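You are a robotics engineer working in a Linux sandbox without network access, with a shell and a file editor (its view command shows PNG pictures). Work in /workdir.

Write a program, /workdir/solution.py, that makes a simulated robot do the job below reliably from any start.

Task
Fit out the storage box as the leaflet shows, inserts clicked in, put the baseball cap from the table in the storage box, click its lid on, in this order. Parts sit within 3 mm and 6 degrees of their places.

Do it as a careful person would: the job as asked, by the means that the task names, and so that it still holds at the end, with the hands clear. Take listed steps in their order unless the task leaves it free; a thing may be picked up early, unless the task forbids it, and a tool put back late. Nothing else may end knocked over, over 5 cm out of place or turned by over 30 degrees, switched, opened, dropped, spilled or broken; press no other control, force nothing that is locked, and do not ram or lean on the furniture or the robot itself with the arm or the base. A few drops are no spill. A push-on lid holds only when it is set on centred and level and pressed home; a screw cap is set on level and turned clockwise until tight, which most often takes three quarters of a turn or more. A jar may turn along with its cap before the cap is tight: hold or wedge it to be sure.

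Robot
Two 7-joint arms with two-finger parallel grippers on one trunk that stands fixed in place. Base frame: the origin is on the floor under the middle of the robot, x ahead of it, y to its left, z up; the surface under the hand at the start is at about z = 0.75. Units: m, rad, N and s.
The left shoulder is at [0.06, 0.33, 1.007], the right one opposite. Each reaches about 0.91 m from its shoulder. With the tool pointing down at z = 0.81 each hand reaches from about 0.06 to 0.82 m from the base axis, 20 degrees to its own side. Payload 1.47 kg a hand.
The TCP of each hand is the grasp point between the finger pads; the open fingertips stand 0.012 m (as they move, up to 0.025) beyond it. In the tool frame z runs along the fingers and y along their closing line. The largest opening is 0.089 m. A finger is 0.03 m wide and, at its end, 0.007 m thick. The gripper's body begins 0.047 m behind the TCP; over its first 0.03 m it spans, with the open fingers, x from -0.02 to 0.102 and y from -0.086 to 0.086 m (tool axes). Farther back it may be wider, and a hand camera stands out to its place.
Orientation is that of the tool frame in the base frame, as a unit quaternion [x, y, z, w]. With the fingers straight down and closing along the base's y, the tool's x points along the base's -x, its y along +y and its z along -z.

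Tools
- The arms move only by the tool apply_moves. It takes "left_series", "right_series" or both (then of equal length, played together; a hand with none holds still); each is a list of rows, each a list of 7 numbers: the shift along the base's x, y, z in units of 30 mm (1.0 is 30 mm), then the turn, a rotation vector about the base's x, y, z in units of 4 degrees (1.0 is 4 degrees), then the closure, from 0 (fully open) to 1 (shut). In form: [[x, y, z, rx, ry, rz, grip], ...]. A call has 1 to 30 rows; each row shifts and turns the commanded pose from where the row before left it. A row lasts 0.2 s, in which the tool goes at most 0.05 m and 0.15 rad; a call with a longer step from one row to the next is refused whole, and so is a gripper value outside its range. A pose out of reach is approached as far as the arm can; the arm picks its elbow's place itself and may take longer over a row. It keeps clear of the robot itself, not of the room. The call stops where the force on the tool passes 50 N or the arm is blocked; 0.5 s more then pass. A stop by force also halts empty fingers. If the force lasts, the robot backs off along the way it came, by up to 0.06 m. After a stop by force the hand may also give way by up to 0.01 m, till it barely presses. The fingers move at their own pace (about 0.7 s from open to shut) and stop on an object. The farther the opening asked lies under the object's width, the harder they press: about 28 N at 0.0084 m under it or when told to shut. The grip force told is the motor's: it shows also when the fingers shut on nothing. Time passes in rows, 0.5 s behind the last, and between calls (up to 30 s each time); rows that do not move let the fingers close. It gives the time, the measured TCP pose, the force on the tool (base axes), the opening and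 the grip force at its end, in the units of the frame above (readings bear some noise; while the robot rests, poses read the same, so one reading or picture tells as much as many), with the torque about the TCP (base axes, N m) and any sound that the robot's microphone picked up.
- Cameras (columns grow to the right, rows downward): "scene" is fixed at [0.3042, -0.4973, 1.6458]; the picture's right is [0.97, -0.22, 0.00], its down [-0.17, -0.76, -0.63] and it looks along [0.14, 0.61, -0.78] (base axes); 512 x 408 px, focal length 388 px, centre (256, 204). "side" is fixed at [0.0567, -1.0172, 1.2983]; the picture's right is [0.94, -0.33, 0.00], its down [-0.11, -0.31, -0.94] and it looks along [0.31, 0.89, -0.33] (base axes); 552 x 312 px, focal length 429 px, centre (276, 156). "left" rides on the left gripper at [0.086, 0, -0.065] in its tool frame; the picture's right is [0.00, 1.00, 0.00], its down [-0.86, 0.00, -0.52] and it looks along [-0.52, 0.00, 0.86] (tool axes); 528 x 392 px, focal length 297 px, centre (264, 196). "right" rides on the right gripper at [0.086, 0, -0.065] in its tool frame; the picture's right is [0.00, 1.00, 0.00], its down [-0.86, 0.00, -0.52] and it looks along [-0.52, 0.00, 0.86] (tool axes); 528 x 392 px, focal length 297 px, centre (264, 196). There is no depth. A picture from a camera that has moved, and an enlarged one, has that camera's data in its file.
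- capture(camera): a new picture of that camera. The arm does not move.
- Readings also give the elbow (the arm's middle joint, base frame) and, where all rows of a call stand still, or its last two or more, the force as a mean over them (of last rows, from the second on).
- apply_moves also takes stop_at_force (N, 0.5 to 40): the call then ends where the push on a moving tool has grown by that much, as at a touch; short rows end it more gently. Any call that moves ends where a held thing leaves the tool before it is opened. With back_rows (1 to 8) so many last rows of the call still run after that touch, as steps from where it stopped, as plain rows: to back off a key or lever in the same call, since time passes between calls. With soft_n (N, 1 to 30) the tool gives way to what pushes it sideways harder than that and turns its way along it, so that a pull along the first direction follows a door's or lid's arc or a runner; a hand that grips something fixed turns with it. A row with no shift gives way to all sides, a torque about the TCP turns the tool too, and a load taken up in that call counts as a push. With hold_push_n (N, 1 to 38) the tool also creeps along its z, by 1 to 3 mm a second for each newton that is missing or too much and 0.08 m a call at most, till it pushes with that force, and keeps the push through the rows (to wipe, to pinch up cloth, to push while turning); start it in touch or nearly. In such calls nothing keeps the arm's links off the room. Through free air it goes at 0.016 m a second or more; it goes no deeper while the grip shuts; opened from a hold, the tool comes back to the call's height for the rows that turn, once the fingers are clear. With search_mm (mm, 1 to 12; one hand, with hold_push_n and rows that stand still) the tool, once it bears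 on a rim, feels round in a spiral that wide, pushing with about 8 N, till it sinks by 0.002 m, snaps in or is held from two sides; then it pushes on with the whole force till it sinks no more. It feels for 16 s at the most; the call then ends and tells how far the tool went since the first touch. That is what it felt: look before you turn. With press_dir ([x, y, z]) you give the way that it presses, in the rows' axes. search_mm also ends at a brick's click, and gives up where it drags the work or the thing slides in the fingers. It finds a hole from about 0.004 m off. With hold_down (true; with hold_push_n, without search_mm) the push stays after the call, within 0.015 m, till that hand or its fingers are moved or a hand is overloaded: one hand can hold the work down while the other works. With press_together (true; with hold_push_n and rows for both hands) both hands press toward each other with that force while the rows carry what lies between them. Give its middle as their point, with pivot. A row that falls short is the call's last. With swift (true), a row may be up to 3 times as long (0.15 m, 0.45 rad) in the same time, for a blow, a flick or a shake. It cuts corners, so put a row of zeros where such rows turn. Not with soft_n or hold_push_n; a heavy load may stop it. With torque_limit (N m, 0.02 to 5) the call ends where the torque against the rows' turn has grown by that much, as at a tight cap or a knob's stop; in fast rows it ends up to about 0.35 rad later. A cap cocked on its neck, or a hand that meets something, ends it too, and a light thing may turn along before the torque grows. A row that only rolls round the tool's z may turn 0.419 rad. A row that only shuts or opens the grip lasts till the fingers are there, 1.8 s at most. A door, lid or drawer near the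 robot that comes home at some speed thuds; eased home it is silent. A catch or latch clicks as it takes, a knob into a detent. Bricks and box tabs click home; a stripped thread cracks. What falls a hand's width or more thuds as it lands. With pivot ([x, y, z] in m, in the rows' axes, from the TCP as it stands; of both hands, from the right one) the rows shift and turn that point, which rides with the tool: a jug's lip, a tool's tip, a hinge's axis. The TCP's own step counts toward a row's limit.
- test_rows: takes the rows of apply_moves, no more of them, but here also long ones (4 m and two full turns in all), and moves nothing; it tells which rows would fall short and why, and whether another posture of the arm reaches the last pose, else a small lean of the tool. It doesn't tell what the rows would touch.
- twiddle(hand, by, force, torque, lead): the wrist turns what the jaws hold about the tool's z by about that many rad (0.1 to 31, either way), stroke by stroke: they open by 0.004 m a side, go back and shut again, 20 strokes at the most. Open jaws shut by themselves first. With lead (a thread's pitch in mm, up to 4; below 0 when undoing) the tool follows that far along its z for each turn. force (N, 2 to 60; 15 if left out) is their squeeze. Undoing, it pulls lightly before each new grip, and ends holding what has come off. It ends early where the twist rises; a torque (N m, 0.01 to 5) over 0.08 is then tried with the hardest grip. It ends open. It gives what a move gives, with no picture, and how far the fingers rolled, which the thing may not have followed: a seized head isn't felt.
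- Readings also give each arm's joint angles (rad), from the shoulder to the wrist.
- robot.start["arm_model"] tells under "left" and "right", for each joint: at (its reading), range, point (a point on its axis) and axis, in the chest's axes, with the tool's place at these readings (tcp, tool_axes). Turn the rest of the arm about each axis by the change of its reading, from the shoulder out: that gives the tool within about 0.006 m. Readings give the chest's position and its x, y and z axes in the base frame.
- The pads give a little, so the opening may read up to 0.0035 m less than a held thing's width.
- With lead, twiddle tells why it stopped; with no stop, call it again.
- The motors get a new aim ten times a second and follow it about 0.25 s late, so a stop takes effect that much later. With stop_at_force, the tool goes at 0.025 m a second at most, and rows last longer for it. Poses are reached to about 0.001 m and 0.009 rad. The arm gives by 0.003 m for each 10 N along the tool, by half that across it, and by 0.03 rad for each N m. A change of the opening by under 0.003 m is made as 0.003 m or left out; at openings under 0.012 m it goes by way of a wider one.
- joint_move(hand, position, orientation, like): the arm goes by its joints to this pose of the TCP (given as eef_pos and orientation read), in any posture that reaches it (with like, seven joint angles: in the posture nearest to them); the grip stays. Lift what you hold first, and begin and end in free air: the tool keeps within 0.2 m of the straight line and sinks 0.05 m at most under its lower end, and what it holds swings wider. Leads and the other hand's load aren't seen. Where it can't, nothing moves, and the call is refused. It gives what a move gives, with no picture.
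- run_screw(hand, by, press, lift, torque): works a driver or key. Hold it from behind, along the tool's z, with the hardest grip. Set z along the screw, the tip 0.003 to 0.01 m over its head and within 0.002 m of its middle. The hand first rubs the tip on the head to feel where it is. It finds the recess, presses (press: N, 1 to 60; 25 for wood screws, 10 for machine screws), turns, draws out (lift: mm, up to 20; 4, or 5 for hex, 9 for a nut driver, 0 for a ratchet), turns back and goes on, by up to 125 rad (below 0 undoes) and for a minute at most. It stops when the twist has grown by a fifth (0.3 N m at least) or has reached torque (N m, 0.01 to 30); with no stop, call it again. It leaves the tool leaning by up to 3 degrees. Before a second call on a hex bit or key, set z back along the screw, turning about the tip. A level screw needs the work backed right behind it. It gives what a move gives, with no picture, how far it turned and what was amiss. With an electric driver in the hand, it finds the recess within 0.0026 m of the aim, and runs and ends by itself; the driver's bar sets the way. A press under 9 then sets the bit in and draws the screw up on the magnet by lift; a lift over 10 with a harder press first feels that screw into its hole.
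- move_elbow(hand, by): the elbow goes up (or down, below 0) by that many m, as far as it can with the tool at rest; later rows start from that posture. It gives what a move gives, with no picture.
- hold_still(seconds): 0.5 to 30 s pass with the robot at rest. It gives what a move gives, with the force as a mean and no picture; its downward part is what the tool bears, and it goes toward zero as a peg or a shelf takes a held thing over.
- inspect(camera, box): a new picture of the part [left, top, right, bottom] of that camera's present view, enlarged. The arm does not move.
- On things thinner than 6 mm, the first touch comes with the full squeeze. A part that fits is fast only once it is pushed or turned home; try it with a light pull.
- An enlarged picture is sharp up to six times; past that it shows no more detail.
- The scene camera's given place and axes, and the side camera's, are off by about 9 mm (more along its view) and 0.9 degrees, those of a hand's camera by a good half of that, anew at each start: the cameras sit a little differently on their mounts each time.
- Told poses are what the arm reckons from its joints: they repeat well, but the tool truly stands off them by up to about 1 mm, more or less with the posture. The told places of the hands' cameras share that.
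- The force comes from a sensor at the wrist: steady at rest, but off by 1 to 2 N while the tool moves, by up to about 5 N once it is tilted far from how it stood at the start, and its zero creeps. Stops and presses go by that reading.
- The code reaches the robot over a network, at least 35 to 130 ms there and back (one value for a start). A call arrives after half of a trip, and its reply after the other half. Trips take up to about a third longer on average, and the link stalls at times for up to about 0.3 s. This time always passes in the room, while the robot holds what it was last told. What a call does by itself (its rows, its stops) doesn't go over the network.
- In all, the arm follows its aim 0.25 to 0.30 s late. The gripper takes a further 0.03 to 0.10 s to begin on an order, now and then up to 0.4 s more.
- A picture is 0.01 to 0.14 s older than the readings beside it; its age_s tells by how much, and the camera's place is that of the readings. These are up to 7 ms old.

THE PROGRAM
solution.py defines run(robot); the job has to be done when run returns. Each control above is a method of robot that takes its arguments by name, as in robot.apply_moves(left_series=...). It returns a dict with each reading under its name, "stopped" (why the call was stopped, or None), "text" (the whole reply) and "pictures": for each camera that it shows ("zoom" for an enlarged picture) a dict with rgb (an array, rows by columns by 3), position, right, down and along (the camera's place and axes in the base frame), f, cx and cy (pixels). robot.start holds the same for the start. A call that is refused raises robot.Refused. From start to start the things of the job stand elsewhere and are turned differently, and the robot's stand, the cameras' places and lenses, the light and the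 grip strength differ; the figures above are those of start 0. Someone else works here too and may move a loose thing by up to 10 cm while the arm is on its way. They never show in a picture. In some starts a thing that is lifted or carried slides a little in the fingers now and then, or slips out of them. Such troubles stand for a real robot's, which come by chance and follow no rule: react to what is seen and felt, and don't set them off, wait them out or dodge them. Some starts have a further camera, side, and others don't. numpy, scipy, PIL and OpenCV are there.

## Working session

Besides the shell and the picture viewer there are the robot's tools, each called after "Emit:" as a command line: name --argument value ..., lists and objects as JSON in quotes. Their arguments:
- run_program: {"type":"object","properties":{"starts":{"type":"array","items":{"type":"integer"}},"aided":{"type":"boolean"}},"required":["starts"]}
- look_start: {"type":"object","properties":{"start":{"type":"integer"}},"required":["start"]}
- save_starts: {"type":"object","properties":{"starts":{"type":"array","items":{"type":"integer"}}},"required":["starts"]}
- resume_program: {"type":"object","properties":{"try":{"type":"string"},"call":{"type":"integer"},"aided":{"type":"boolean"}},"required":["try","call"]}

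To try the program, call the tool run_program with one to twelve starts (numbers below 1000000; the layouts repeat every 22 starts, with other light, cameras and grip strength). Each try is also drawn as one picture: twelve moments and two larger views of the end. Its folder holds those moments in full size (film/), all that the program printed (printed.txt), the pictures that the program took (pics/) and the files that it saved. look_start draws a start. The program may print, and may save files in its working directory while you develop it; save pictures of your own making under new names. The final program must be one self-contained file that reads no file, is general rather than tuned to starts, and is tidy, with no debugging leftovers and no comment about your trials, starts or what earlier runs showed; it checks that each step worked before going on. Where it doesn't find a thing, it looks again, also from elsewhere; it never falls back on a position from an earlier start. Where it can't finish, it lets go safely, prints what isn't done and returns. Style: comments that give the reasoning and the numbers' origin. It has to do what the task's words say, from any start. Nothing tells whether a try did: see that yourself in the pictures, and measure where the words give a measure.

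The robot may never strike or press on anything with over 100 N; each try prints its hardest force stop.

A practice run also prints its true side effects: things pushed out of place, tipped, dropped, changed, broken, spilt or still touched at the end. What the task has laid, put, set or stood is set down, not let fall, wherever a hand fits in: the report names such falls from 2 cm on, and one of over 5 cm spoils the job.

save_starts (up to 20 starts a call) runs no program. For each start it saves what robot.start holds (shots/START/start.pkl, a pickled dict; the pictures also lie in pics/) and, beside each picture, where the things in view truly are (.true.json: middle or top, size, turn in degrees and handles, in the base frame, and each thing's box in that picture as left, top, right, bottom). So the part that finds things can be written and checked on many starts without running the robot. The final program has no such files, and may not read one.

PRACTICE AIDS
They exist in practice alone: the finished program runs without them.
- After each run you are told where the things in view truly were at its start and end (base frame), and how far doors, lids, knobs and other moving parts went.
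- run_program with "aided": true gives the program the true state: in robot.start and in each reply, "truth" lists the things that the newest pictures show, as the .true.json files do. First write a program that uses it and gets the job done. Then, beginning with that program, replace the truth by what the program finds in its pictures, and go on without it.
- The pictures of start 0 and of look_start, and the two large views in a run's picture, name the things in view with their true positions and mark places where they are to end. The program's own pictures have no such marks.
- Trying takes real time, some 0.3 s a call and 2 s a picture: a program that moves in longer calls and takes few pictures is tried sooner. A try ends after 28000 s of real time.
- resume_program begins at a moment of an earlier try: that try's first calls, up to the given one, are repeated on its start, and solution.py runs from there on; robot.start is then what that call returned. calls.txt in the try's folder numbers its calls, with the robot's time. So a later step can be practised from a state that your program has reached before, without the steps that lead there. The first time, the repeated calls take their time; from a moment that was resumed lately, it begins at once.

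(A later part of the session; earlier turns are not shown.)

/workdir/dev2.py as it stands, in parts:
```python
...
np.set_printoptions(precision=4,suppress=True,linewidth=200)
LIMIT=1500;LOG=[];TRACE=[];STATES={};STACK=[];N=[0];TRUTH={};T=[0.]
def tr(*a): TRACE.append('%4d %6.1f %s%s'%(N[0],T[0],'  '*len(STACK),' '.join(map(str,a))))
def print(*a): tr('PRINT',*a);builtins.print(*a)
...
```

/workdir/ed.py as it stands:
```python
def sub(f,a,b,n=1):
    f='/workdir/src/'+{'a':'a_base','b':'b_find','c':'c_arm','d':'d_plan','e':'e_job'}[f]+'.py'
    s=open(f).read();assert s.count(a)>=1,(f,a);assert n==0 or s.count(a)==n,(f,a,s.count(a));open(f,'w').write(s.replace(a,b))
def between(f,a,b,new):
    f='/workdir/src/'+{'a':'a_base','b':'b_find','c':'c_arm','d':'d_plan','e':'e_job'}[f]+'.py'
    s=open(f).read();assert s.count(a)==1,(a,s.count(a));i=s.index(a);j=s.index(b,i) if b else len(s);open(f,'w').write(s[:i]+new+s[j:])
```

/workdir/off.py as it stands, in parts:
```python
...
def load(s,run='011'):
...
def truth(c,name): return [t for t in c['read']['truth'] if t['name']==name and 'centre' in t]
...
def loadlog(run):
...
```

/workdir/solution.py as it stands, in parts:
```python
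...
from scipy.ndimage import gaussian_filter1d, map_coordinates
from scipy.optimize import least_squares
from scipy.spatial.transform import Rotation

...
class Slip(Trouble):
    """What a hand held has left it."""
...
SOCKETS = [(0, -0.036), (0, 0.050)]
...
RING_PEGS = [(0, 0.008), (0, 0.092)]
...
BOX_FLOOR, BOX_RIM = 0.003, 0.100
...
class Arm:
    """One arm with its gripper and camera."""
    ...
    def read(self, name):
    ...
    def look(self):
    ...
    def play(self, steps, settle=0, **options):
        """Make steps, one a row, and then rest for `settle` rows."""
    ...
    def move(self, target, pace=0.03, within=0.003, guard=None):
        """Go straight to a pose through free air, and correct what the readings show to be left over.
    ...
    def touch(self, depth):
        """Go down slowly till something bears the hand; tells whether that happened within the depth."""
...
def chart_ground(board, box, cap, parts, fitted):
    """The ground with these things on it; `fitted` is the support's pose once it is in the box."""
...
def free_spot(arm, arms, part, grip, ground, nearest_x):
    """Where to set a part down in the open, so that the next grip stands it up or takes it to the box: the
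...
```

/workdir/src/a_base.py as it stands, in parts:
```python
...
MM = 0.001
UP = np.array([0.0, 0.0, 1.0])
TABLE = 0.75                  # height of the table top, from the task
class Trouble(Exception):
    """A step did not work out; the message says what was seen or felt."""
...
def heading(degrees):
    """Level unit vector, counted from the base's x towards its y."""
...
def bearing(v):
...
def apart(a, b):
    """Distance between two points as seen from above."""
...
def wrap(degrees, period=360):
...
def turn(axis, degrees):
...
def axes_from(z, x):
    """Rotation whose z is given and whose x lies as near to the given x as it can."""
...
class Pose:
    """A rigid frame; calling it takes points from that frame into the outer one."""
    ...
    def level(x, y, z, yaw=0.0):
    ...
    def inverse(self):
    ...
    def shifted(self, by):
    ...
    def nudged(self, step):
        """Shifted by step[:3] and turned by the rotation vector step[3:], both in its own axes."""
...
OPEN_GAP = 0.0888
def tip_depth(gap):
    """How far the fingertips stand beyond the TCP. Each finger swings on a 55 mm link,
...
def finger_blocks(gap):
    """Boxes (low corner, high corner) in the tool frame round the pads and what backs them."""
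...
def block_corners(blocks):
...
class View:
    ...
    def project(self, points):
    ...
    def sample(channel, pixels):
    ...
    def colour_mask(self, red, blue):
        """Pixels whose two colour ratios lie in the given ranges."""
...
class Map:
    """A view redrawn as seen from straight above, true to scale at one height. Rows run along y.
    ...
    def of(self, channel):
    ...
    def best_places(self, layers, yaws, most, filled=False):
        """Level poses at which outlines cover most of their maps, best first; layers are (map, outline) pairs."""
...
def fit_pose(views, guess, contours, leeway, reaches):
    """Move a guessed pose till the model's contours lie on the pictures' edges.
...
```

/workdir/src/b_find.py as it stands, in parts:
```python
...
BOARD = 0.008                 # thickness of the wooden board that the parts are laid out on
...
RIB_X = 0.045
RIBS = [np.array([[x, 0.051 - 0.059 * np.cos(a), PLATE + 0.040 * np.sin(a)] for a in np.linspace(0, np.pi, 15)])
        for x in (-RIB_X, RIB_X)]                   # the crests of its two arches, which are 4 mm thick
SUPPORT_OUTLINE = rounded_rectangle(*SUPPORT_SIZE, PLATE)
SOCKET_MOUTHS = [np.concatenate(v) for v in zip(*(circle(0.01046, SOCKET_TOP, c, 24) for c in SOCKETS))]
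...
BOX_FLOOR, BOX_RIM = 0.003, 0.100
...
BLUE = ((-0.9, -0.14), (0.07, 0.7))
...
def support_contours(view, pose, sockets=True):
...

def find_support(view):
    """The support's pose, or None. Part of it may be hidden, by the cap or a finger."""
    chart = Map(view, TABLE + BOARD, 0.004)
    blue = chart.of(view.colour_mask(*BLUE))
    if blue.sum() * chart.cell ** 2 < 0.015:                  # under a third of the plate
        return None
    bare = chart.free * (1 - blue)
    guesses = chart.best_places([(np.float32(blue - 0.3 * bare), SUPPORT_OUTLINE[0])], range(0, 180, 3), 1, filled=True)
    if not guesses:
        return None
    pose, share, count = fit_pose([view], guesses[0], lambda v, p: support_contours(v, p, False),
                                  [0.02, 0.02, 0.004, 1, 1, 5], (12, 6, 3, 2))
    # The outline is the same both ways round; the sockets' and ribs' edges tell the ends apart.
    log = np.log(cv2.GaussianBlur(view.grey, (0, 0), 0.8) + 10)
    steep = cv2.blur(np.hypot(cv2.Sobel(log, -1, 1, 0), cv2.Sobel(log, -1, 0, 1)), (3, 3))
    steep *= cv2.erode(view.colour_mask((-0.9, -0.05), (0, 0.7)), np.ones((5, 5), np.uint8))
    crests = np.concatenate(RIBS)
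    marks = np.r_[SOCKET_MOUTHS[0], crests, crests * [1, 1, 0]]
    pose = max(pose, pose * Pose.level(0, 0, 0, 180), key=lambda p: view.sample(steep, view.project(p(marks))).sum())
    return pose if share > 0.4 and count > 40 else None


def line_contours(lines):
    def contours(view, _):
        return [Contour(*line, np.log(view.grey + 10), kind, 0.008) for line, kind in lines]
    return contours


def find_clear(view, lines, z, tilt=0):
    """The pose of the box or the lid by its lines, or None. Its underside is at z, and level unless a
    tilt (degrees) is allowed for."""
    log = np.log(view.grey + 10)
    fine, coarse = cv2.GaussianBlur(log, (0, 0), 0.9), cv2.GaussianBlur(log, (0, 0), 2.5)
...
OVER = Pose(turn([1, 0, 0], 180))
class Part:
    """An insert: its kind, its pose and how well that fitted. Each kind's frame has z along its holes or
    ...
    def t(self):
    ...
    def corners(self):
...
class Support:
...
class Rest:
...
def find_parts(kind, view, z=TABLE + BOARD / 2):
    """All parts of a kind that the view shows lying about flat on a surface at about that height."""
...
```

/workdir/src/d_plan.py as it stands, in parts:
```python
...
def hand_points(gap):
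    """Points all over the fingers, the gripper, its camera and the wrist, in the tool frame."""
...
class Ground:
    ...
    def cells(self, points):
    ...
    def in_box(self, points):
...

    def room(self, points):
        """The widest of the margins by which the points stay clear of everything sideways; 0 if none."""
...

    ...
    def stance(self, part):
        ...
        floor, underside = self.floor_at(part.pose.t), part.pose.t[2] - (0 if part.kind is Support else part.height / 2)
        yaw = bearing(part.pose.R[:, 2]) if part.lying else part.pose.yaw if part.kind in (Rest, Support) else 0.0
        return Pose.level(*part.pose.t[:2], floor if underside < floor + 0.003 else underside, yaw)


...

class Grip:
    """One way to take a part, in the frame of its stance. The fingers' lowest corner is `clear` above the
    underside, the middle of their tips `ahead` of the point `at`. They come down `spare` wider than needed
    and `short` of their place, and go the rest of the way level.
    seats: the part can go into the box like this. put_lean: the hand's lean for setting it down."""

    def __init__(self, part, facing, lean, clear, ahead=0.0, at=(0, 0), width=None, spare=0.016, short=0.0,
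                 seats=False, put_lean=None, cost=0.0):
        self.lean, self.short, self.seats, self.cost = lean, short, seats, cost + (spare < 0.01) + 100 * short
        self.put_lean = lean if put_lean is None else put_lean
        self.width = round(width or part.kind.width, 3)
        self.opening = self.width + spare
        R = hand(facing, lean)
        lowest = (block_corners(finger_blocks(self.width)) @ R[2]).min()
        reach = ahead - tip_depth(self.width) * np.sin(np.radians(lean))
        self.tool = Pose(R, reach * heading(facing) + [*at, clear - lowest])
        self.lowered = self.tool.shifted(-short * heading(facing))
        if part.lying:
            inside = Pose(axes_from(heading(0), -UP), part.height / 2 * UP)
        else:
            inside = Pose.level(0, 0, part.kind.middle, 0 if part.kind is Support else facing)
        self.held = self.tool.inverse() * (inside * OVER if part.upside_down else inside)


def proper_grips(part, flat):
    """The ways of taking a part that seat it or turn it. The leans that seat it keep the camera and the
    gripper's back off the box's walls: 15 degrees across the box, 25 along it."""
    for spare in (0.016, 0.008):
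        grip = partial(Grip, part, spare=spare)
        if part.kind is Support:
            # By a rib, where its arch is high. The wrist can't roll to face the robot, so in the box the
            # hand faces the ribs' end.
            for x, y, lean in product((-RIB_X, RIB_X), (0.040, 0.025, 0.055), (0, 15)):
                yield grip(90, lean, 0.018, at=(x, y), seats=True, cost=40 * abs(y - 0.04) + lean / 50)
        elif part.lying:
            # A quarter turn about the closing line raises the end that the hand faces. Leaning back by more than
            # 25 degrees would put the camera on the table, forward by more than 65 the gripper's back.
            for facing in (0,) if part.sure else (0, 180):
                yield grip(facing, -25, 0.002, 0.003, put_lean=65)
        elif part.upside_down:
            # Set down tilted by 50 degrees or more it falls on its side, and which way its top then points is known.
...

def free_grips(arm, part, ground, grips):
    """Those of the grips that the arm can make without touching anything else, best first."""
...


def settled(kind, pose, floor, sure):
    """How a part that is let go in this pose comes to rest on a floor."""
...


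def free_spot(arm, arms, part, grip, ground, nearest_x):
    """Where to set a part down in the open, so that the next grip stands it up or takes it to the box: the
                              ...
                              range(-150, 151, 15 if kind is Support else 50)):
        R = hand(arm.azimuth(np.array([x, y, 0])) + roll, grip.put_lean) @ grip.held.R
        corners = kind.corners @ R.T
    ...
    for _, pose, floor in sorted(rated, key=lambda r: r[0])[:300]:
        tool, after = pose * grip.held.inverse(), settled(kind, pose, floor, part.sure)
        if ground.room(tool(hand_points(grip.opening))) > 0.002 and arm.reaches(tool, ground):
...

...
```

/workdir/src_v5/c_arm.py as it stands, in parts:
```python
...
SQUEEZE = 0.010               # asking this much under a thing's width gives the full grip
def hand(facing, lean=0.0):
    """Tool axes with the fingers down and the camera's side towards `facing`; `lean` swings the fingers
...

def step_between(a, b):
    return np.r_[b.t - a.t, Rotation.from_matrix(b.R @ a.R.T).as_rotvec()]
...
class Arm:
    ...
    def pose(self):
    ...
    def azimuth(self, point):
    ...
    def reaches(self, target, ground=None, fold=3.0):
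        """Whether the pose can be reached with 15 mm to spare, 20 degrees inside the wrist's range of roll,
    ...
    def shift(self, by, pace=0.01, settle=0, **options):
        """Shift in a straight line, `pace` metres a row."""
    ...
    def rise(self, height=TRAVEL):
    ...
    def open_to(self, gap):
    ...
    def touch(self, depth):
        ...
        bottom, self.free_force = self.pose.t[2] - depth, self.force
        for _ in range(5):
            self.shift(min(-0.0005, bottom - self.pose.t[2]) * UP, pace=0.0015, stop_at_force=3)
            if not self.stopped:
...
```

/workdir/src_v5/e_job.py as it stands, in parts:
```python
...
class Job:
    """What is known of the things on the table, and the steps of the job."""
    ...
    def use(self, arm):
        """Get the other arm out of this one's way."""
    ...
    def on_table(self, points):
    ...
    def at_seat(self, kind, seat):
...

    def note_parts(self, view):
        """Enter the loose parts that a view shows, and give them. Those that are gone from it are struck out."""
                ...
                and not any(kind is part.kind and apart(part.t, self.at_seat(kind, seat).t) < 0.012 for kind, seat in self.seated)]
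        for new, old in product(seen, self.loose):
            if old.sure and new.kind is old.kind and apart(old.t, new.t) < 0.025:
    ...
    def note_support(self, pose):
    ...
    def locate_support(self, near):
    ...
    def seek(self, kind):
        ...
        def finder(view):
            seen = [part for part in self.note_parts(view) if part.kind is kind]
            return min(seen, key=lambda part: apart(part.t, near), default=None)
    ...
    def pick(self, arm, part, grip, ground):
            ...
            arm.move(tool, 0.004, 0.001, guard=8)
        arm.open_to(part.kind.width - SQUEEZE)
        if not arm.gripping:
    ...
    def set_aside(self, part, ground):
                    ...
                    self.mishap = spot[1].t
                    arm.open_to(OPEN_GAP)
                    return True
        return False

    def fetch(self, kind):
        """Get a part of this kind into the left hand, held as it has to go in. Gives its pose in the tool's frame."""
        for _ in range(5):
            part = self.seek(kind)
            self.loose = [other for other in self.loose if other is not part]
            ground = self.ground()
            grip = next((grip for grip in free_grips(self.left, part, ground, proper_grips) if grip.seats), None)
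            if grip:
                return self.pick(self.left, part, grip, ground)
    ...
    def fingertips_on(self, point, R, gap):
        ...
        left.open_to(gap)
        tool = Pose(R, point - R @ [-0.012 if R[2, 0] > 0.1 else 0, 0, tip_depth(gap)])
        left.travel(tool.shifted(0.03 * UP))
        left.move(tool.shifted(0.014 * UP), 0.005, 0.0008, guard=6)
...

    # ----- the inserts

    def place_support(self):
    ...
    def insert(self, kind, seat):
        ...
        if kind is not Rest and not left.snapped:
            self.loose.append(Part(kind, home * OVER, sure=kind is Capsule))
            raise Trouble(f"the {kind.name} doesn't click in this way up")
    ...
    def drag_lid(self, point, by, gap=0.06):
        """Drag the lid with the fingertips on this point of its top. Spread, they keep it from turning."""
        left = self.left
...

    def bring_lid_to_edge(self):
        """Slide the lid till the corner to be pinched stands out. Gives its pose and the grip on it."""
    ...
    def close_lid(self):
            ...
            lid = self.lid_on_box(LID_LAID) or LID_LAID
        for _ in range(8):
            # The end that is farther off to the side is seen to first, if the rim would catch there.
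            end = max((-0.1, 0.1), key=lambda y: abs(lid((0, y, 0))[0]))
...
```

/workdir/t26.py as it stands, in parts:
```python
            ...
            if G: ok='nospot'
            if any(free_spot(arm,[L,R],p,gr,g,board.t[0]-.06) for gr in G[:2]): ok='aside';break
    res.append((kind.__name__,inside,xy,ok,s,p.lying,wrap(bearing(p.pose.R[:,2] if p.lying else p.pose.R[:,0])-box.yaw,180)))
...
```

```bash
cd /workdir && python3 - <<'E'
from ed import *
sub('d','''        yaw = bearing(part.pose.R[:, 2]) if part.lying else part.pose.yaw if part.kind in (Rest, Support) else 0.0
        return Pose.level(*part.pose.t[:2], floor if underside < floor + 0.003 else underside, yaw)
''','''        return Pose.level(*part.pose.t[:2], floor if underside < floor + 0.003 else underside, part.yaw)
''')
between('d','''class Grip:''','''def free_grips''','''class Grip:
    """One way to take a part, in the frame of its stance. The fingers' lowest corner is `clear` above the
    underside, the middle of their tips `ahead` of the point `at`. They come down `spare` wider than needed
    and `short` of their place, and go the rest of the way level.
    seats: the part can go into the box like this. put: the hand's axes for setting it down, facing x."""

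    def __init__(self, part, facing, lean, clear, ahead=0.0, at=(0, 0), width=None, spare=0.016, short=0.0,
                 seats=False, put=None, cost=0.0):
        self.lean, self.short, self.seats, self.cost = lean, short, seats, cost + (spare < 0.01) + 100 * short
        self.put = hand(0, lean) if put is None else put
        self.width = round(width or part.kind.width, 3)
        self.opening = self.width + spare
        R = hand(facing, lean)
        lowest = (block_corners(finger_blocks(self.width)) @ R[2]).min()
        reach = ahead - tip_depth(self.width) * np.sin(np.radians(lean))
        self.tool = Pose(R, reach * heading(facing) + [*at, clear - lowest])
        self.lowered = self.tool.shifted(-short * heading(facing))
        if part.kind is Support:
            inside = Pose()
        else:
            inside = Pose(turn(UP, facing) if seats else turn(UP, -part.yaw) @ part.pose.R, part.height / 2 * UP)
        self.held = self.tool.inverse() * inside


def proper_grips(part, flat):
    """The ways of taking a part that seat it or turn it. The leans that seat it keep the camera and the
    gripper's back off the box's walls: 15 degrees across the box, 25 along it. A quarter turn about the
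    closing line raises the end that the hand faces; leaning back by more than 25 degrees would put the
    camera on the table, forward by more than 65 the gripper's back."""
    kind, all_round = part.kind, range(0, 360, 15)
    for spare in (0.016, 0.008):
        grip = partial(Grip, part, spare=spare)
        if kind is Support:
            # By a rib, where its arch is high. The wrist can't roll to face the robot, so in the box the
            # hand faces the ribs' end.
            for x, y, lean in product((-RIB_X, RIB_X), (0.040, 0.025, 0.055), (0, 15)):
                yield grip(90, lean, 0.018, at=(x, y), seats=True, cost=40 * abs(y - 0.04) + lean / 50)
        elif part.lying and kind is Rest:
            # Set down rolled by more than 30 degrees, it topples onto its underside.
            for facing in (0, 180):
                way = np.sign(np.cross(heading(part.yaw + facing), part.pose.R[:, 2])[2])
                yield grip(facing, 0, 0.020, width=2 * Rest.middle, put=turn([way, 0, 0], 42) @ hand(0))
        elif part.lying:
            for facing in (0,) if part.sure else (0, 180):
                yield grip(facing, -25, *((0.002, 0.003) if kind is Capsule else (0.008, 0.008)), put=hand(0, 65))
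        elif part.upside_down and kind is Rest:
            # Held near one end and stood on the other, it keeps the hand high enough to turn it past upright.
            for facing in (0, 180):
                yield grip(facing, -25, 0.003, 0.035, put=hand(0, 85))
        elif part.upside_down and kind is Ring:
            for facing in all_round:
                yield grip(facing, -25, 0.0015, put=hand(0, 65))
        elif part.upside_down:
            # Set down tilted by 50 degrees or more it falls on its side, and which way its top then points is known.
            for facing, lean in product(all_round, (25, 35)):
                yield grip(facing, lean, 0.013, 0.005, put=hand(0, -25), cost=(35 - lean) / 20)
        elif flat and kind is Rest:
            # The higher grip gets the fingers over the board's edge.
            for facing, clear in product((0, 180), (0.003, 0.0095)):
                yield grip(facing, 15, clear, seats=True, cost=200 * clear)
        elif flat:
            # A capsule's lower 13 mm stay free for the socket, which is 9.4 mm deep.
            for facing in all_round:
                yield grip(facing, 25, *((0.013, 0.005) if kind is Capsule else (0.0015, 0.006)), seats=True)


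def rough_grips(part, _):
    """Many more ways, good only for getting a part into the open. Gripped askew, it turns as the fingers shut."""
    kind, leans, spares = part.kind, (-25, -10, 0, 10, 25, 40, 55), (0.016, 0.008)
    if kind is Support:
        for x, y, facing, lean, clear, spare in product((-RIB_X, RIB_X), (0.040, 0.025, 0.055), (90, -90), (0, 15, -15),
                                                        (0.018, 0.030), (*spares, 0.005)):
            yield Grip(part, facing, lean, clear, at=(x, y), spare=spare, cost=40 * abs(y - 0.04) + abs(lean) / 50 + 100 * clear)
        return
    breadth = 2 * kind.middle if kind is Rest and part.lying else kind.width
    between = 0.030 if kind is Rest else 2 * kind.middle          # its length, as far as a finger is wide
    offsets = (0, -0.025, 0.025) if kind is Rest else (0, -0.007, 0.007)
    # The tips have to pass a lying cylinder's axis.
    shares = (0.12, 0.35) if part.lying and kind is not Rest else (0.12, 0.35, 0.6)
    for facing in (0, 15, -15, 180, 165, -165) if kind is Rest else range(0, 360, 15):
        along, across = np.abs(heading(facing)[:2]) if part.lying or kind is Rest else (1, 0)
        # Coming down short gets the fingers under the box's flared wall from outside.
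        for lean, offset, share, spare, short in product(leans, offsets, shares, spares, (0, 0.025)):
            for ahead in {lean / 4 * MM + offset, min(0, lean / 4 * MM) + min(0, offset)}:
                yield Grip(part, facing, lean, share * part.height, ahead, width=breadth * along + between * across, spare=spare, short=short,
                           cost=5 * share + abs(lean - 15) / 40 + 150 * abs(ahead - lean / 4 * MM) + 2 * across * (along + 0.5))


''')
between('d','''def settled(''','''def free_spot''','''def free_drag(arm, part, ground):
    """Where no grip fits, the shut fingertips may still get onto a part and draw it to where one does.
    Gives the point to touch, the tool's axes and the shift, or None."""
    stance = ground.stance(part)
    body = np.concatenate([part.pose(share * part.kind.corners) for share in (1, 0.7, 0.4)]) * [1, 1, 0] + (stance.t[2] + 0.004) * UP
    points = [stance((x, 0, part.height)) for x in ((0, -0.02, 0.02) if part.kind is Rest else (0,))]
    ways = [heading(direction) for direction in range(0, 360, 30)]
    for distance in (0.01, 0.02, 0.03, 0.045, 0.06):
        # It may be touching something now, but must not be drawn into more.
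        ways = [way for way in ways if ground.buried(body + distance * way) <= ground.buried(body)]
        for way in ways:
            by = distance * way
            if ground.buried(body + by):
                continue
            hands = (hand(facing, lean) for lean in (0, 15, 30, 45) for facing in range(0, 360, 30))
            tools = ((point, tips_on(point, R, 0)) for R in hands for point in points)
            point, tool = next(((point, tool) for point, tool in tools
                                if all(ground.room(tool(hand_points(0)) + share * by) for share in (0, 0.5, 1)) and arm.reaches(tool, ground)),
                               (None, None))
            if tool and any(free_grips(arm, Part(part.kind, part.pose.shifted(by)), ground, rough_grips)):
                return point, tool.R, by + 0.005 * way
    return None


def settled(part, floor):
    """How a part that is let go in its pose comes to rest on a floor."""
    axis = part.pose.R[:, 2]
    R = axes_from(axis * [1, 1, 0], np.cross(axis, UP)) if part.lying else axes_from(np.sign(axis[2]) * UP, part.pose.R[:, 0])
    return Part(part.kind, Pose(R, (*part.t[:2], floor + (0 if part.kind is Support else part.height / 2))), sure=part.sure)


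''')
sub('d','''    def room(self, points):''','''    def buried(self, points):
        """How many of the points lie inside something."""
        return (self.top[tuple(self.cells(points).T[::-1])] > points[:, 2]).sum()

    def room(self, points):''')
sub('d','''        R = hand(arm.azimuth(np.array([x, y, 0])) + roll, grip.put_lean) @ grip.held.R''','''        R = turn(UP, arm.azimuth(np.array([x, y, 0])) + roll) @ grip.put @ grip.held.R''')
sub('d','settled(kind, pose, floor, part.sure)','settled(Part(kind, pose, sure=part.sure), floor)')
sub('c','''def step_between''','''def tips_on(point, R, gap):
    """The tool's pose with the fingertips' lowest edge on a point."""
    return Pose(R, point - R @ [-0.012 if R[2, 0] > 0.1 else 0, 0, tip_depth(gap)])


def step_between''')
# ---- job
sub('e','''        tool = Pose(R, point - R @ [-0.012 if R[2, 0] > 0.1 else 0, 0, tip_depth(gap)])
''','''        tool = tips_on(point, R, gap)
''')
between('e','''    def note_parts(self, view):''','''        for new, old in product(seen''','''    def note_parts(self, view, wanted=None):
        """Enter the loose parts that a view shows, and give them. Those that are gone from it are struck out.
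        The wanted kind is looked for in any attitude."""
        seen = [part for kind in (Rest, Ring, Capsule) for part in find_parts(kind, view)]
        for fallen in find_fallen(wanted, view) if wanted in (Rest, Ring) else ():
            same = [part for part in seen if part.kind is wanted and apart(part.t, fallen.t) < 0.02]
            if all(part.share < fallen.share - 0.2 for part in same):
                seen = [part for part in seen if part not in same] + [fallen]
        seen = [part for part in seen if self.on_table(part.t)
                and not any(kind is part.kind and apart(part.t, self.at_seat(kind, seat).t) < 0.012 for kind, seat in self.seated)]
''')
sub('e','for part in self.note_parts(view) if part.kind is kind]','for part in self.note_parts(view, kind) if part.kind is kind]')
sub('e','arm.open_to(part.kind.width - SQUEEZE)','arm.open_to(min(grip.width, part.kind.width) - SQUEEZE)')
sub('e','''                    arm.open_to(OPEN_GAP)
                    return True
        return False
''','''                    arm.open_to(OPEN_GAP)
                    return True
        drag = part.kind is not Support and free_drag(self.left, part, ground)
        if drag:
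            self.use(self.left)
            self.drag(part.kind.name, *drag, 0)
            self.left.rise()
            self.left.open_to(OPEN_GAP)
            self.loose.append(Part(part.kind, part.pose.shifted(drag[2]), sure=part.sure))
            self.mishap = self.loose[-1].t
        return bool(drag)
''')
sub('e','''        for _ in range(5):
            part = self.seek(kind)''','''        for _ in range(8):
            part = self.seek(kind)''')
sub('e','''    # ----- the inserts
''','''    def drag(self, name, point, R, by, gap):
        """Drag a thing along with the fingertips on this point of its top."""
        left = self.left
        if self.fingertips_on(point, R, gap) is None:
            raise Trouble(f"the {name} is not felt where it should be")
        left.shift(-0.002 * UP)
        left.shift(by, 0.005, settle=1)
        left.shift(0.03 * UP)

    # ----- the inserts
''')
between('e','''        """Drag the lid with the fingertips on this point''','''    def bring_lid_to_edge''','''        """Spread, the fingertips keep the lid from turning."""
        self.drag("lid", point, hand(self.left.azimuth(point), 15), by, gap)

''')
sub('e','self.loose.append(Part(kind, home * OVER, sure=kind is Capsule))','self.loose.append(Part(kind, home * OVER, sure=True))')
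E
sed -i "s/ok='aside';break/ok='aside';break\n        if ok!='aside':\n            t0=time.time();d=free_drag(L,p,g)\n            if d: ok='drag'\n            print(kind.__name__,inside,np.round(np.array(xy)*1e3),ok,d and np.round(d[2]*1e3),'%.0fs'%(time.time()-t0),flush=True)/" t26.py
(timeout 570 python3 t26.py 1 100 > v/o1 2>&1 & timeout 570 python3 t26.py 2 100 > v/o2 2>&1; wait); cat v/o1 v/o2 | cut -c1-150 | head -60
```

```text
Capsule True [-30.  25.]  None 18s
Rest False [148.  95.]  None 15s
Capsule True [25. -5.]  None 3s
Capsule True [-77.  74.] drag [15.  0.  0.] 3s
Capsule False [157.  88.] drag [13.  7.  0.] 8s
Rest True [ 19. 121.]  None 9s
Rest True [ 50. -26.] drag [-25.   0.   0.] 5s
Ring False [145. 113.] drag [-25.   0.   0.] 55s
Rest True [-71. -57.] drag [-43. -25.   0.] 16s
Rest False [-127. -205.] drag [-13.   7.   0.] 54s
Capsule True [-34. 120.] drag [15.  0.  0.] 2s
Rest True [ -16. -121.] drag [13.  7.  0.] 1s
Capsule True [69. 35.] drag [13.  7.  0.] 5s
Rest True [-52. -78.]  None 18s
Rest False [ -55. -179.]  None 0s
Capsule True [ 24. -23.] drag [-13.  -8.   0.] 3s
Ring True [71. 86.] drag [13. -8.  0.] 14s
Capsule True [-37. -12.] drag [-15.   0.   0.] 2s
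Rest True [69. 74.]  None 9s
Capsule True [  74. -109.] drag [25.  0.  0.] 7s
Rest True [ 14. 137.]  None 10s
Capsule True [ 19. -25.] drag [ -8. -13.   0.] 2s
```

```bash
cd /workdir && python3 - <<'E'
from ed import *
sub('d','''    body = np.concatenate([part.pose(share * part.kind.corners) for share in (1, 0.7, 0.4)]) * [1, 1, 0] + (stance.t[2] + 0.004) * UP
''','''    core = part.kind.corners * (1 - 0.003 / part.kind.corners.max(axis=0))          # what it only grazes will guide it
    body = part.pose(np.r_[core, 0.7 * core, 0.4 * core]) * [1, 1, 0] + (stance.t[2] + 0.004) * UP
''')
between('b','''def find_support(view):''','''def line_contours''','''def find_support(view):
    """The support's pose, or None. Part of it may be hidden, by the cap or a finger."""
    mask = view.colour_mask(*BLUE)

    def fitted(z, tilts, leeway, reaches):
        chart = Map(view, z, 0.004)
        blue = chart.of(mask)
        if blue.sum() * chart.cell ** 2 < 0.015:                  # under a third of the plate
            return []
        score = np.float32(blue - 0.3 * chart.free * (1 - blue))
        return [fit_pose([view], guess.nudged(np.radians([0, 0, 0, *tilt, 0])), lambda v, p: support_contours(v, p, False), leeway, reaches)
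                for guess in chart.best_places([(score, SUPPORT_OUTLINE[0])], range(0, 180, 3), 1, filled=True) for tilt in tilts]

    fits = fitted(TABLE + BOARD, [(0, 0)], [0.02, 0.02, 0.004, 1, 1, 5], (12, 6, 3, 2))
    if fits and fits[0][1] < 0.8:
        # After a fall it may lie on the box's rim, or slant from there. So free a fit has to be clearly better.
        for z, tilts in ((0.055, [(20, 0), (-20, 0), (0, 35), (0, -35)]), (BOX_RIM, [(0, 0)])):
            fits += [(pose, share - 0.2, count) for pose, share, count
                     in fitted(TABLE + z, tilts, [0.03, 0.03, 0.03, 15, 15, 10], (30, 24, 16, 10, 6, 3, 2))]
    pose, share, count = max(fits, key=lambda fit: fit[1], default=(None, 0, 0))
    if share < 0.4 or count < 40:
        return None
    # The outline is the same both ways round; the sockets' and ribs' edges tell the ends apart.
    log = np.log(cv2.GaussianBlur(view.grey, (0, 0), 0.8) + 10)
    steep = cv2.blur(np.hypot(cv2.Sobel(log, -1, 1, 0), cv2.Sobel(log, -1, 0, 1)), (3, 3))
    steep *= cv2.erode(view.colour_mask((-0.9, -0.05), (0, 0.7)), np.ones((5, 5), np.uint8))
    crests = np.concatenate(RIBS)
    marks = np.r_[SOCKET_MOUTHS[0], crests, crests * [1, 1, 0]]
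    return max(pose, pose * Pose.level(0, 0, 0, 180), key=lambda p: view.sample(steep, view.project(p(marks))).sum())


''')
E
cat > t43.py <<'E'
# find_support on all logged pictures, and with the camera moved so that the support seems raised or tilted
from off import *
import sys,copy
rng=np.random.default_rng(0);ok=bad=0;sh=[]
for run in sys.argv[1:]:
    for n,c in enumerate(loadlog(run)):
        if 'locate_support' not in c['tag'] and c['tag']!='survey': continue
        v=c['v'];T=truth(c,'crown support')
        if not T: continue
        p=find_support(v)
        if p is None:
            if c['tag']!='survey': print(run,n,'none')
            continue
        e=(p((0,0,.021))-T[0]['centre'])*1e3;dy=wrap(p.yaw-T[0]['yaw'])
        if np.abs(e).max()>7 or abs(dy)>3 or p.tilt>4: print(run,n,c['tag'][-20:],e,'%.0f %.1f true tilt %s'%(dy,p.tilt,T[0].get('tilt')))
        if c['tag']=='survey' or n>12: continue
        for k in range(4):
            a=[(rng.uniform(10,24)*rng.choice([-1,1]),rng.uniform(-8,8)),(rng.uniform(-8,8),rng.uniform(15,40)*rng.choice([-1,1])),(0,0),rng.uniform(-18,18,2)][k]
            q=p.nudged(np.radians([0,0,0,*a,0]));low=q(Support.corners)[:,2].min()
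            q=q.shifted((TABLE+(.1 if k==2 else .004)-low)*UP);w=copy.copy(v);w.camera=q*p.inverse()*v.camera
            r=find_support(w);d=r and q.inverse()*r
            if r and np.linalg.norm(d.t)<.006 and d.tilt<3 and abs(d.yaw)<3: ok+=1
            else: bad+=1;print(run,n,'syn',k,np.round(a),r and (d.t*1e3,round(d.tilt),round(d.yaw)))
print(ok,bad)
E
(timeout 560 python3 t43.py 040_start{24,26,28,30,31} 037_start0 > v/o1 2>&1 & timeout 560 python3 t43.py 040_start{32,34,36,38,42,43} > v/o2 2>&1; wait); cat v/o1 v/o2 | cut -c1-200 | head -70
```

```text
52 0
48 0
```

```bash
cd /workdir && python3 - <<'E'
from ed import *
between('e','''    def place_support(self):''','''    def insert(self''','''    def lies_home(self, support):
        local = self.box.inverse() * support.pose
        return np.linalg.norm(local.t) < 0.015 and local.tilt < 3 and abs(local.yaw) < 5

    def lay_support(self):
        left = self.left
        held = self.fetch(Support)
        goal = self.box.shifted(BOX_FLOOR * UP)
        self.carry(left, Support, held, goal * held.inverse(), 0.115, self.ground())
        tool = goal * self.in_hand(left.look(), Support, held).inverse()
        left.move(tool.shifted(0.115 * UP), within=0.001)
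        left.move(tool.shifted(0.016 * UP), 0.005, 0.001, guard=4)
        if not left.touch(0.030):
            raise Trouble("the support meets no floor")
        # Opened any wider, the gripper's linkage would meet the box's wall.
        self.release(left, 0.011)
        left.rise()
        left.open_to(OPEN_GAP)
        return self.locate_support(goal.t)

    def place_support(self):
        support = None if self.mishap is None else self.seek(Support)
        if support and not self.lies_home(support):
            # Lying in the box or on it, it hides the box's lines.
            ground = self.ground()
            if ground.in_box(support.t) or support.corners[:, 2].max() > TABLE + 0.07:
                if not self.set_aside(support, ground):
                    raise Trouble("neither hand can get at the crown support")
            self.locate_box()
            support = None
        support = support or self.lay_support()
        if not self.lies_home(support):
            raise Trouble("the support doesn't lie flat on the box's floor")
        self.fitted = True
        self.note_support(support.pose)
        # The cap may have lain on the support and been drawn along.
        self.locate_cap(self.cap.t)

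''')
E
cat > exp/inject.py <<'E'

# ---- development: let things fall near or over the box
INJ={'now':None}
_jinit=Job.__init__
def jinit(self,robot):
    _jinit(self,robot);INJ['job']=self
    rng=INJ['rng']=np.random.default_rng(int(1e4*sum(robot.start['right_joint angles'])**2+robot.start['pictures']['scene']['rgb'][::9,::9].sum())%2**31)
    INJ['todo']=list(rng.choice(['Support','Rest','Ring','Ring','Capsule','Cap'],3,replace=False,p=[.2,.25,.15,.1,.15,.15]))
Job.__init__=jinit
def arm_trigger(name):
    INJ['now']=None
    if name in INJ['todo']:
        rng=INJ['rng'];u=rng.random()
        INJ['now']=(name,rng.uniform(.0,.16),9) if u<.8 or name=='Cap' else (name,.03,rng.uniform(.82,.87))
_fetch=Job.fetch
def fetch(self,kind):
    INJ['now']=None;r=_fetch(self,kind);arm_trigger(kind.__name__);return r
Job.fetch=fetch
_put_cap=Job.put_cap
def put_cap(self):
    arm_trigger('Cap');return _put_cap(self)
Job.put_cap=put_cap
_follow=Arm.follow
def follow(self,poses,**k):
    J=INJ['job']
    if INJ['now'] and J.let_go and self.gripping:
        name,d,z=INJ['now']
        for i,p in enumerate(poses):
            q=J.box.inverse()(p((0,0,.015)))
            if max(abs(q[0])-.04*(name=='Support'),abs(q[1])-.07-.03)<max(d,.012) and p.t[2]<z:
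                INJ['now']=None;INJ['todo'].remove(name)
                if i: _follow(self,poses[:i+1])
                print('INJECT',name,np.round(q*1e3))
                c=self.closure;self.open_to(self.gap+(.03 if name=='Cap' else .010));self.play([],settle=4);self.closure=c;self.play([],settle=1)
                raise Slip('injected slip')
    return _follow(self,poses,**k)
Arm.follow=follow
def run(robot):
    job=Job(robot)
    for k,(name,step) in enumerate(job.steps()):
        if not job.attempt(name,step):
            print('FAILED',name)
            if k<2: return
    print('end')
E
sed -i 's/^LIMIT=1500/LIMIT=1700/' dev2.py
python3 - <<'E'
import re
s=open('/workdir/src/e_job.py').read()
s=re.sub(r'(\n\s+)print\(("check"|"cap pinch"|"cap in box"|"lid"|"lid on box")',r'\1tr(\2',s)
open('/workdir/src/e_job.py','w').write(s)
E
grep -n ' tr(' src/e_job.py | cut -c1-80; python3 build.py dev exp/inject.py && python3 -m pyflakes solution.py 2>&1 | head
```

```text
392:            tr("check", kind.name, part.share, part.t - self.at_seat(kind, s
446:        tr("cap pinch", left.pose.t, left.gap, left.read("grasp_force"))
469:            tr("cap in box", np.abs(self.box.inverse()(cap.outline)[:, :2]).
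491:            tr("lid", lid.t, lid.yaw, edge, place.t - lid.t, 90 - bearing(gr
607:            tr("lid on box", lid.t, lid.yaw, lid.R[2])
python3.13: No module named pyflakes
```

```bash
cd /workdir && cat > lint.py <<'E'
import ast,builtins,symtable,sys,re
src=open('solution.py').read();top=symtable.symtable(src,'s','exec')
known={s.get_name() for s in top.get_symbols() if s.is_assigned() or s.is_imported() or s.is_namespace()}|set(dir(builtins));used=set()
def walk(t):
    for s in t.get_symbols():
        if s.is_referenced() and (s.is_global() or t is top):
            used.add(s.get_name())
            if s.get_name() not in known: print('undefined',s.get_name(),t.get_name())
        elif t.get_type()=='function' and s.is_local() and not s.is_referenced() and s.get_name() not in('_','self','cls') and not any(s.get_name() in c.get_identifiers() for c in t.get_children()): print('unused local',s.get_name(),t.get_name())
    for c in t.get_children(): walk(c)
walk(top);print('unused',known-used-set(dir(builtins)))
T=ast.parse(src);attrs={n.attr for n in ast.walk(T) if isinstance(n,ast.Attribute) and isinstance(n.ctx,ast.Load)}
defs={n.name for c in ast.walk(T) if isinstance(c,ast.ClassDef) for n in c.body if isinstance(n,ast.FunctionDef)}|{n.attr for n in ast.walk(T) if isinstance(n,ast.Attribute) and isinstance(n.ctx,ast.Store)}
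print('unused attrs',{d for d in defs-attrs if not d.startswith('__')})
cl={t.id for c in ast.walk(T) if isinstance(c,ast.ClassDef) for n in c.body if isinstance(n,ast.Assign) for t in ast.walk(n) if isinstance(t,ast.Name)}
import numpy,cv2;from scipy.spatial.transform import Rotation
lib=set(dir(numpy))|set(dir(cv2))|set(dir(numpy.ndarray))|set(dir(Rotation))|set(dir(list))|set(dir(dict))|set(dir(str))|set(dir(numpy.linalg))
print('unknown attrs',attrs-defs-cl-lib)
E
python3 lint.py; cat > t44.py <<'E'
import sys;A=sys.argv[1:];sys.argv=sys.argv[:1]
exec(open('t14.py').read().split("if __name__")[0])
def plan(part,g,board):
    o=part.kind.__name__[:3]+':'
    for _ in range(6):
        grip=next((x for x in free_grips(L,part,g,proper_grips) if x.seats),None)
        if grip: return o+'L'
        for grips,arm in product((proper_grips,rough_grips),(L,R) if part.t[1]>-.1 else (R,L)):
            spot=None
            for grip in islice(free_grips(arm,part,g,grips),4):
                spot=free_spot(arm,[L,R],part,grip,g,board.t[0]-.06)
                if spot: break
            if spot: break
        else: return o+'FAIL'
        part=spot[1];o+='%s%s%s>'%(arm.side[0],'' if grips is proper_grips else '~','(lying)' if part.lying else '(inv)' if part.upside_down else '')
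    return o+'LOOP'
for s in map(int,A):
    board,box,cap,sup,parts,l=world(s);out=[];t0=time.time();fit=None
    for kind in(Support,Rest,Ring,Ring,Capsule,Capsule):
        c=[p for p in parts if p.kind is kind]
        if kind is not Support and not c: out.append('none');continue
        part=sup if kind is Support else max(c,key=lambda p:p.pose.t[1])
        if part in parts: parts.remove(part)
        g=chart_ground(board,box,cap,parts,fit);out.append(plan(part,g,board));fit=box.shifted(BOX_FLOOR*UP)
    x,y=box.t[:2]+[-.08,-.16];Z=lambda h:(x,y,TABLE+h);Y=turn(UP,s*37)
    odd=[Part(Ring,Pose(Y@turn([1,0,0],90),Z(.0185))),Part(Ring,Pose(Y@OVER.R,Z(.008)),sure=True),Part(Rest,Pose(turn(UP,s*3-30)@turn([1,0,0],90),Z(.016))),Part(Rest,Pose(turn(UP,s*3-30)@OVER.R,Z(.01))),
         Part(Capsule,fit*Pose.level(*SOCKETS[1],.017)*OVER,sure=True),Part(Ring,fit*Pose.level(*RING_PEGS[s%2],.011)*OVER,sure=True)]
    out+=['|']+[plan(p,g,board) for p in odd]
    g=chart_ground(board,box,cap,[],None)
    out+=[plan(Part(Support,p),g,board) for p in(box*Pose.level(.1,-.03,.05,10)*Pose(turn([0,1,0],35)),box*Pose.level(.03,0,.1,20),box*Pose.level(0,0,.003,180))]
    print(s,' '.join(out),'%.0fs'%(time.time()-t0),flush=True)
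E
(timeout 560 python3 t44.py 5 7 9 11 13 0 > v/o1 2>&1 & timeout 560 python3 t44.py 15 17 19 21 1 3 > v/o2 2>&1; wait); cat v/o1 v/o2 | cut -c1-330
```

```text
unused local .0 genexpr
unused local .0 genexpr
unused local .0 genexpr
unused local contours fit_pose
unused local pose misses
unused local .0 genexpr
unused local .0 genexpr
unused local .0 genexpr
unused local .0 genexpr
unused local contours find_board
unused local .0 genexpr
unused local tilts fitted
unused local leeway fitted
unused local reaches fitted
unused local view contours
unused local count lathe
unused local radius holes
unused local z holes
unused local least holes
unused local face holes
unused local view fitted
unused local leeway fitted
unused local reaches fitted
unused local contours fitted
unused local longest guesses
unused local even guesses
unused local top guesses
unused local longest find_fallen
unused local pixel find_fallen
unused local .0 genexpr
unused local .0 genexpr
unused local .0 genexpr
unused local .0 genexpr
unused local .0 genexpr
unused local points over
unused local .0 genexpr
unused local .0 genexpr
unused local .0 genexpr
unused local .0 genexpr
unused local .0 genexpr
unused local .0 genexpr
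unused local .0 genexpr
unused local .0 genexpr
unused local .0 genexpr
unused local view track_support
unused local .0 genexpr
unused local .0 genexpr
unused local .0 genexpr
unused local .0 genexpr
unused local .0 genexpr
unused local .0 genexpr
unused local .0 genexpr
unused local .0 genexpr
unused local .0 genexpr
unused local .0 genexpr
unused local .0 genexpr
unused local .0 genexpr
unused local .0 genexpr
unused {'least_squares', 'x'}
unused attrs {'last'}
unknown attrs {'apply_moves', 'capture', 'print', 'process_time', 'format_exc', 'default_rng', 'joint_move', 'test_rows', 'choice', 'uniform', 'write'}
5 Sup:L Res:r>L Rin:L Rin:L Cap:r>L Cap:r>L | Rin:l~(lying)>r>L Rin:l~(inv)>l(lying)>l>L Res:FAIL Res:FAIL Cap:l(lying)>r>L Rin:l~(inv)>l(lying)>l>L Sup:L Sup:L Sup:FAIL 24s
7 Sup:L Res:r>L Rin:L Rin:L Cap:r>L Cap:r>L | Rin:l~(lying)>l>L Rin:l(lying)>l>L Res:l~(lying)>l>L Res:l~(inv)>l>L Cap:l(lying)>r>L Rin:l~(inv)>l(lying)>l>L Sup:L Sup:L Sup:FAIL 14s
9 Sup:L Res:L Rin:L Rin:r~>L Cap:r>L Cap:r>L | Rin:l>L Rin:l(lying)>l>L Res:l~(lying)>l>L Res:l~(inv)>l>L Cap:l(lying)>r>L Rin:l~(inv)>l(lying)>l>L Sup:L Sup:L Sup:FAIL 22s
11 Sup:L Res:L Rin:L Rin:L Cap:r>L Cap:r>L | Rin:l~(lying)>l>L Rin:l(lying)>l>L Res:l~(lying)>l>L Res:l~(inv)>l>L Cap:l(lying)>r>L Rin:l~(inv)>l(lying)>l>L Sup:L Sup:L Sup:FAIL 15s
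13 Sup:L Res:L Rin:L Rin:L Cap:r>L Cap:r>L | Rin:l~(lying)>l>L Rin:l~(inv)>l(lying)>r>L Res:l~(lying)>l>L Res:l~(inv)>l>L Cap:l(lying)>r>L Rin:l~(inv)>l(lying)>r>L Sup:L Sup:L Sup:FAIL 15s
0 Sup:L Res:L Rin:L Rin:L Cap:r>L Cap:r>L | Rin:l~(lying)>l>L Rin:l~(inv)>l(lying)>l>L Res:l~(lying)>l>L Res:l~(inv)>l>L Cap:l(lying)>r>L Rin:l(lying)>l>L Sup:L Sup:L Sup:FAIL 12s
15 Sup:L Res:L Rin:L Rin:L Cap:r~(lying)>l>L Cap:r>L | Rin:l~(lying)>l>L Rin:l~(inv)>l(lying)>l>L Res:l~(lying)>l>L Res:l~(inv)>l>L Cap:l(lying)>r>L Rin:l~(inv)>l(lying)>l>L Sup:L Sup:L Sup:FAIL 20s
17 Sup:L Res:L Rin:L Rin:L Cap:r~(lying)>l>L Cap:r>L | Rin:l~(lying)>l>L Rin:l~(inv)>l(lying)>l>L Res:l~(lying)>l>L Res:l~(inv)>l>L Cap:l(lying)>r>L Rin:l~(inv)>l(lying)>l>L Sup:L Sup:L Sup:FAIL 20s
19 Sup:L Res:r>L Rin:L Rin:L Cap:r~(lying)>l>L Cap:r>L | Rin:l~(lying)>l>L Rin:l~(inv)>l(lying)>l>L Res:l~(lying)>l>L Res:l~(inv)>l>L Cap:l(lying)>r>L Rin:l~(inv)>l(lying)>l>L Sup:L Sup:L Sup:FAIL 21s
21 Sup:L Res:r~>L Rin:r~>L Rin:L Cap:L Cap:r>L | Rin:l~(lying)>l>L Rin:l~(inv)>l(lying)>l>L Res:l~(lying)>l>L Res:l>L Cap:l(lying)>r>L Rin:l~(inv)>l(lying)>l>L Sup:L Sup:L Sup:FAIL 24s
1 Sup:L Res:r>L Rin:L Rin:L Cap:r>L Cap:r~(lying)>l>L | Rin:l~(lying)>l>L Rin:l~(inv)>l(lying)>l>L Res:FAIL Res:FAIL Cap:l(lying)>r>L Rin:l~(inv)>l(lying)>l>L Sup:L Sup:L Sup:FAIL 21s
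3 Sup:L Res:r~>L Rin:L Rin:L Cap:r>L Cap:r~(lying)>l>L | Rin:l~(lying)>l>L Rin:l~(inv)>l(lying)>l>L Res:FAIL Res:FAIL Cap:l(lying)>r>L Rin:l~(inv)>l(lying)>l>L Sup:L Sup:L Sup:FAIL 21s
```

```bash
cd /workdir && python3 - <<'E'
from ed import *
sub('e','''        local = self.box.inverse() * support.pose
        return np.linalg.norm(local.t) < 0.015 and local.tilt < 3 and abs(local.yaw) < 5
''','''        """Level and low about where the box is, it can only be inside, though it may have shoved the box along."""
        local = self.box.inverse() * support.pose
        return apart(local.t, (0, 0)) < 0.04 and local.t[2] < 0.012 and local.tilt < 3 and abs(local.yaw) < 15
''')
sub('a','from scipy.optimize import least_squares\n','')
s=open('lint.py').read()
import re
s=re.sub(r"        elif t.get_type.*\n","",s);open('lint.py','w').write(s)
E
cat > t45.py <<'E'
# replay note_parts / helper code on logged views, to catch plain errors
from off import *
class Rb: start=pickle.load(open('shots/0/start.pkl','rb'))
J=Job(Rb);J.box=Pose.level(.55,.3,.75,-90);J.board=Pose.level(.4,-.1,.75,-90);J.support=J.box
for n,c in enumerate(loadlog('040_start34')[:22]):
    for k in(Rest,Ring,Capsule)[n%3:n%3+1]: S=J.note_parts(c['v'],k)
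print([(p.kind.__name__,p.t,p.lying,p.upside_down,p.yaw) for p in J.loose]);J.ground();print(J.lies_home(Part(Support,J.box)))
E
python3 t45.py && python3 build.py dev exp/inject.py && python3 lint.py && python3 - <<'E'
import pickle,importlib.util
sp=importlib.util.spec_from_file_location('s','solution.py');m=importlib.util.module_from_spec(sp);sp.loader.exec_module(m)
for s in(27,29,33,35,37,39,31):
    class Rb: start=pickle.load(open(f'shots/{s}/start.pkl','rb'))
    m.Job(Rb);print(s,[str(x) for x in m.INJ['todo']])
E
```

```text
[('Rest', array([0.46, 0.21, 0.76]), np.False_, np.False_, np.float64(-88.22776738752644)), ('Ring', array([ 0.36, -0.3 ,  0.77]), np.False_, False, 0.0), ('Capsule', array([ 0.43, -0.33,  0.77]), np.True_, False, np.float64(69.55812187206146)), ('Capsule', array([ 0.41, -0.41,  0.77]), np.True_, False, np.float64(79.73820533039945)), ('Ring', array([ 0.26, -0.3 ,  0.76]), np.False_, False, 0.0), ('Rest', array([0.39, 0.  , 0.77]), np.False_, np.False_, np.float64(45.54078351289145))]
True
unused {'x'}
unused attrs {'last'}
unknown attrs {'apply_moves', 'capture', 'uniform', 'default_rng', 'print', 'process_time', 'choice', 'joint_move', 'format_exc', 'write', 'test_rows'}
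27 ['Cap', 'Support', 'Ring']
29 ['Cap', 'Support', 'Ring']
33 ['Support', 'Rest', 'Cap']
35 ['Ring', 'Rest', 'Cap']
37 ['Support', 'Ring', 'Rest']
39 ['Ring', 'Capsule', 'Cap']
31 ['Cap', 'Rest', 'Support']
```

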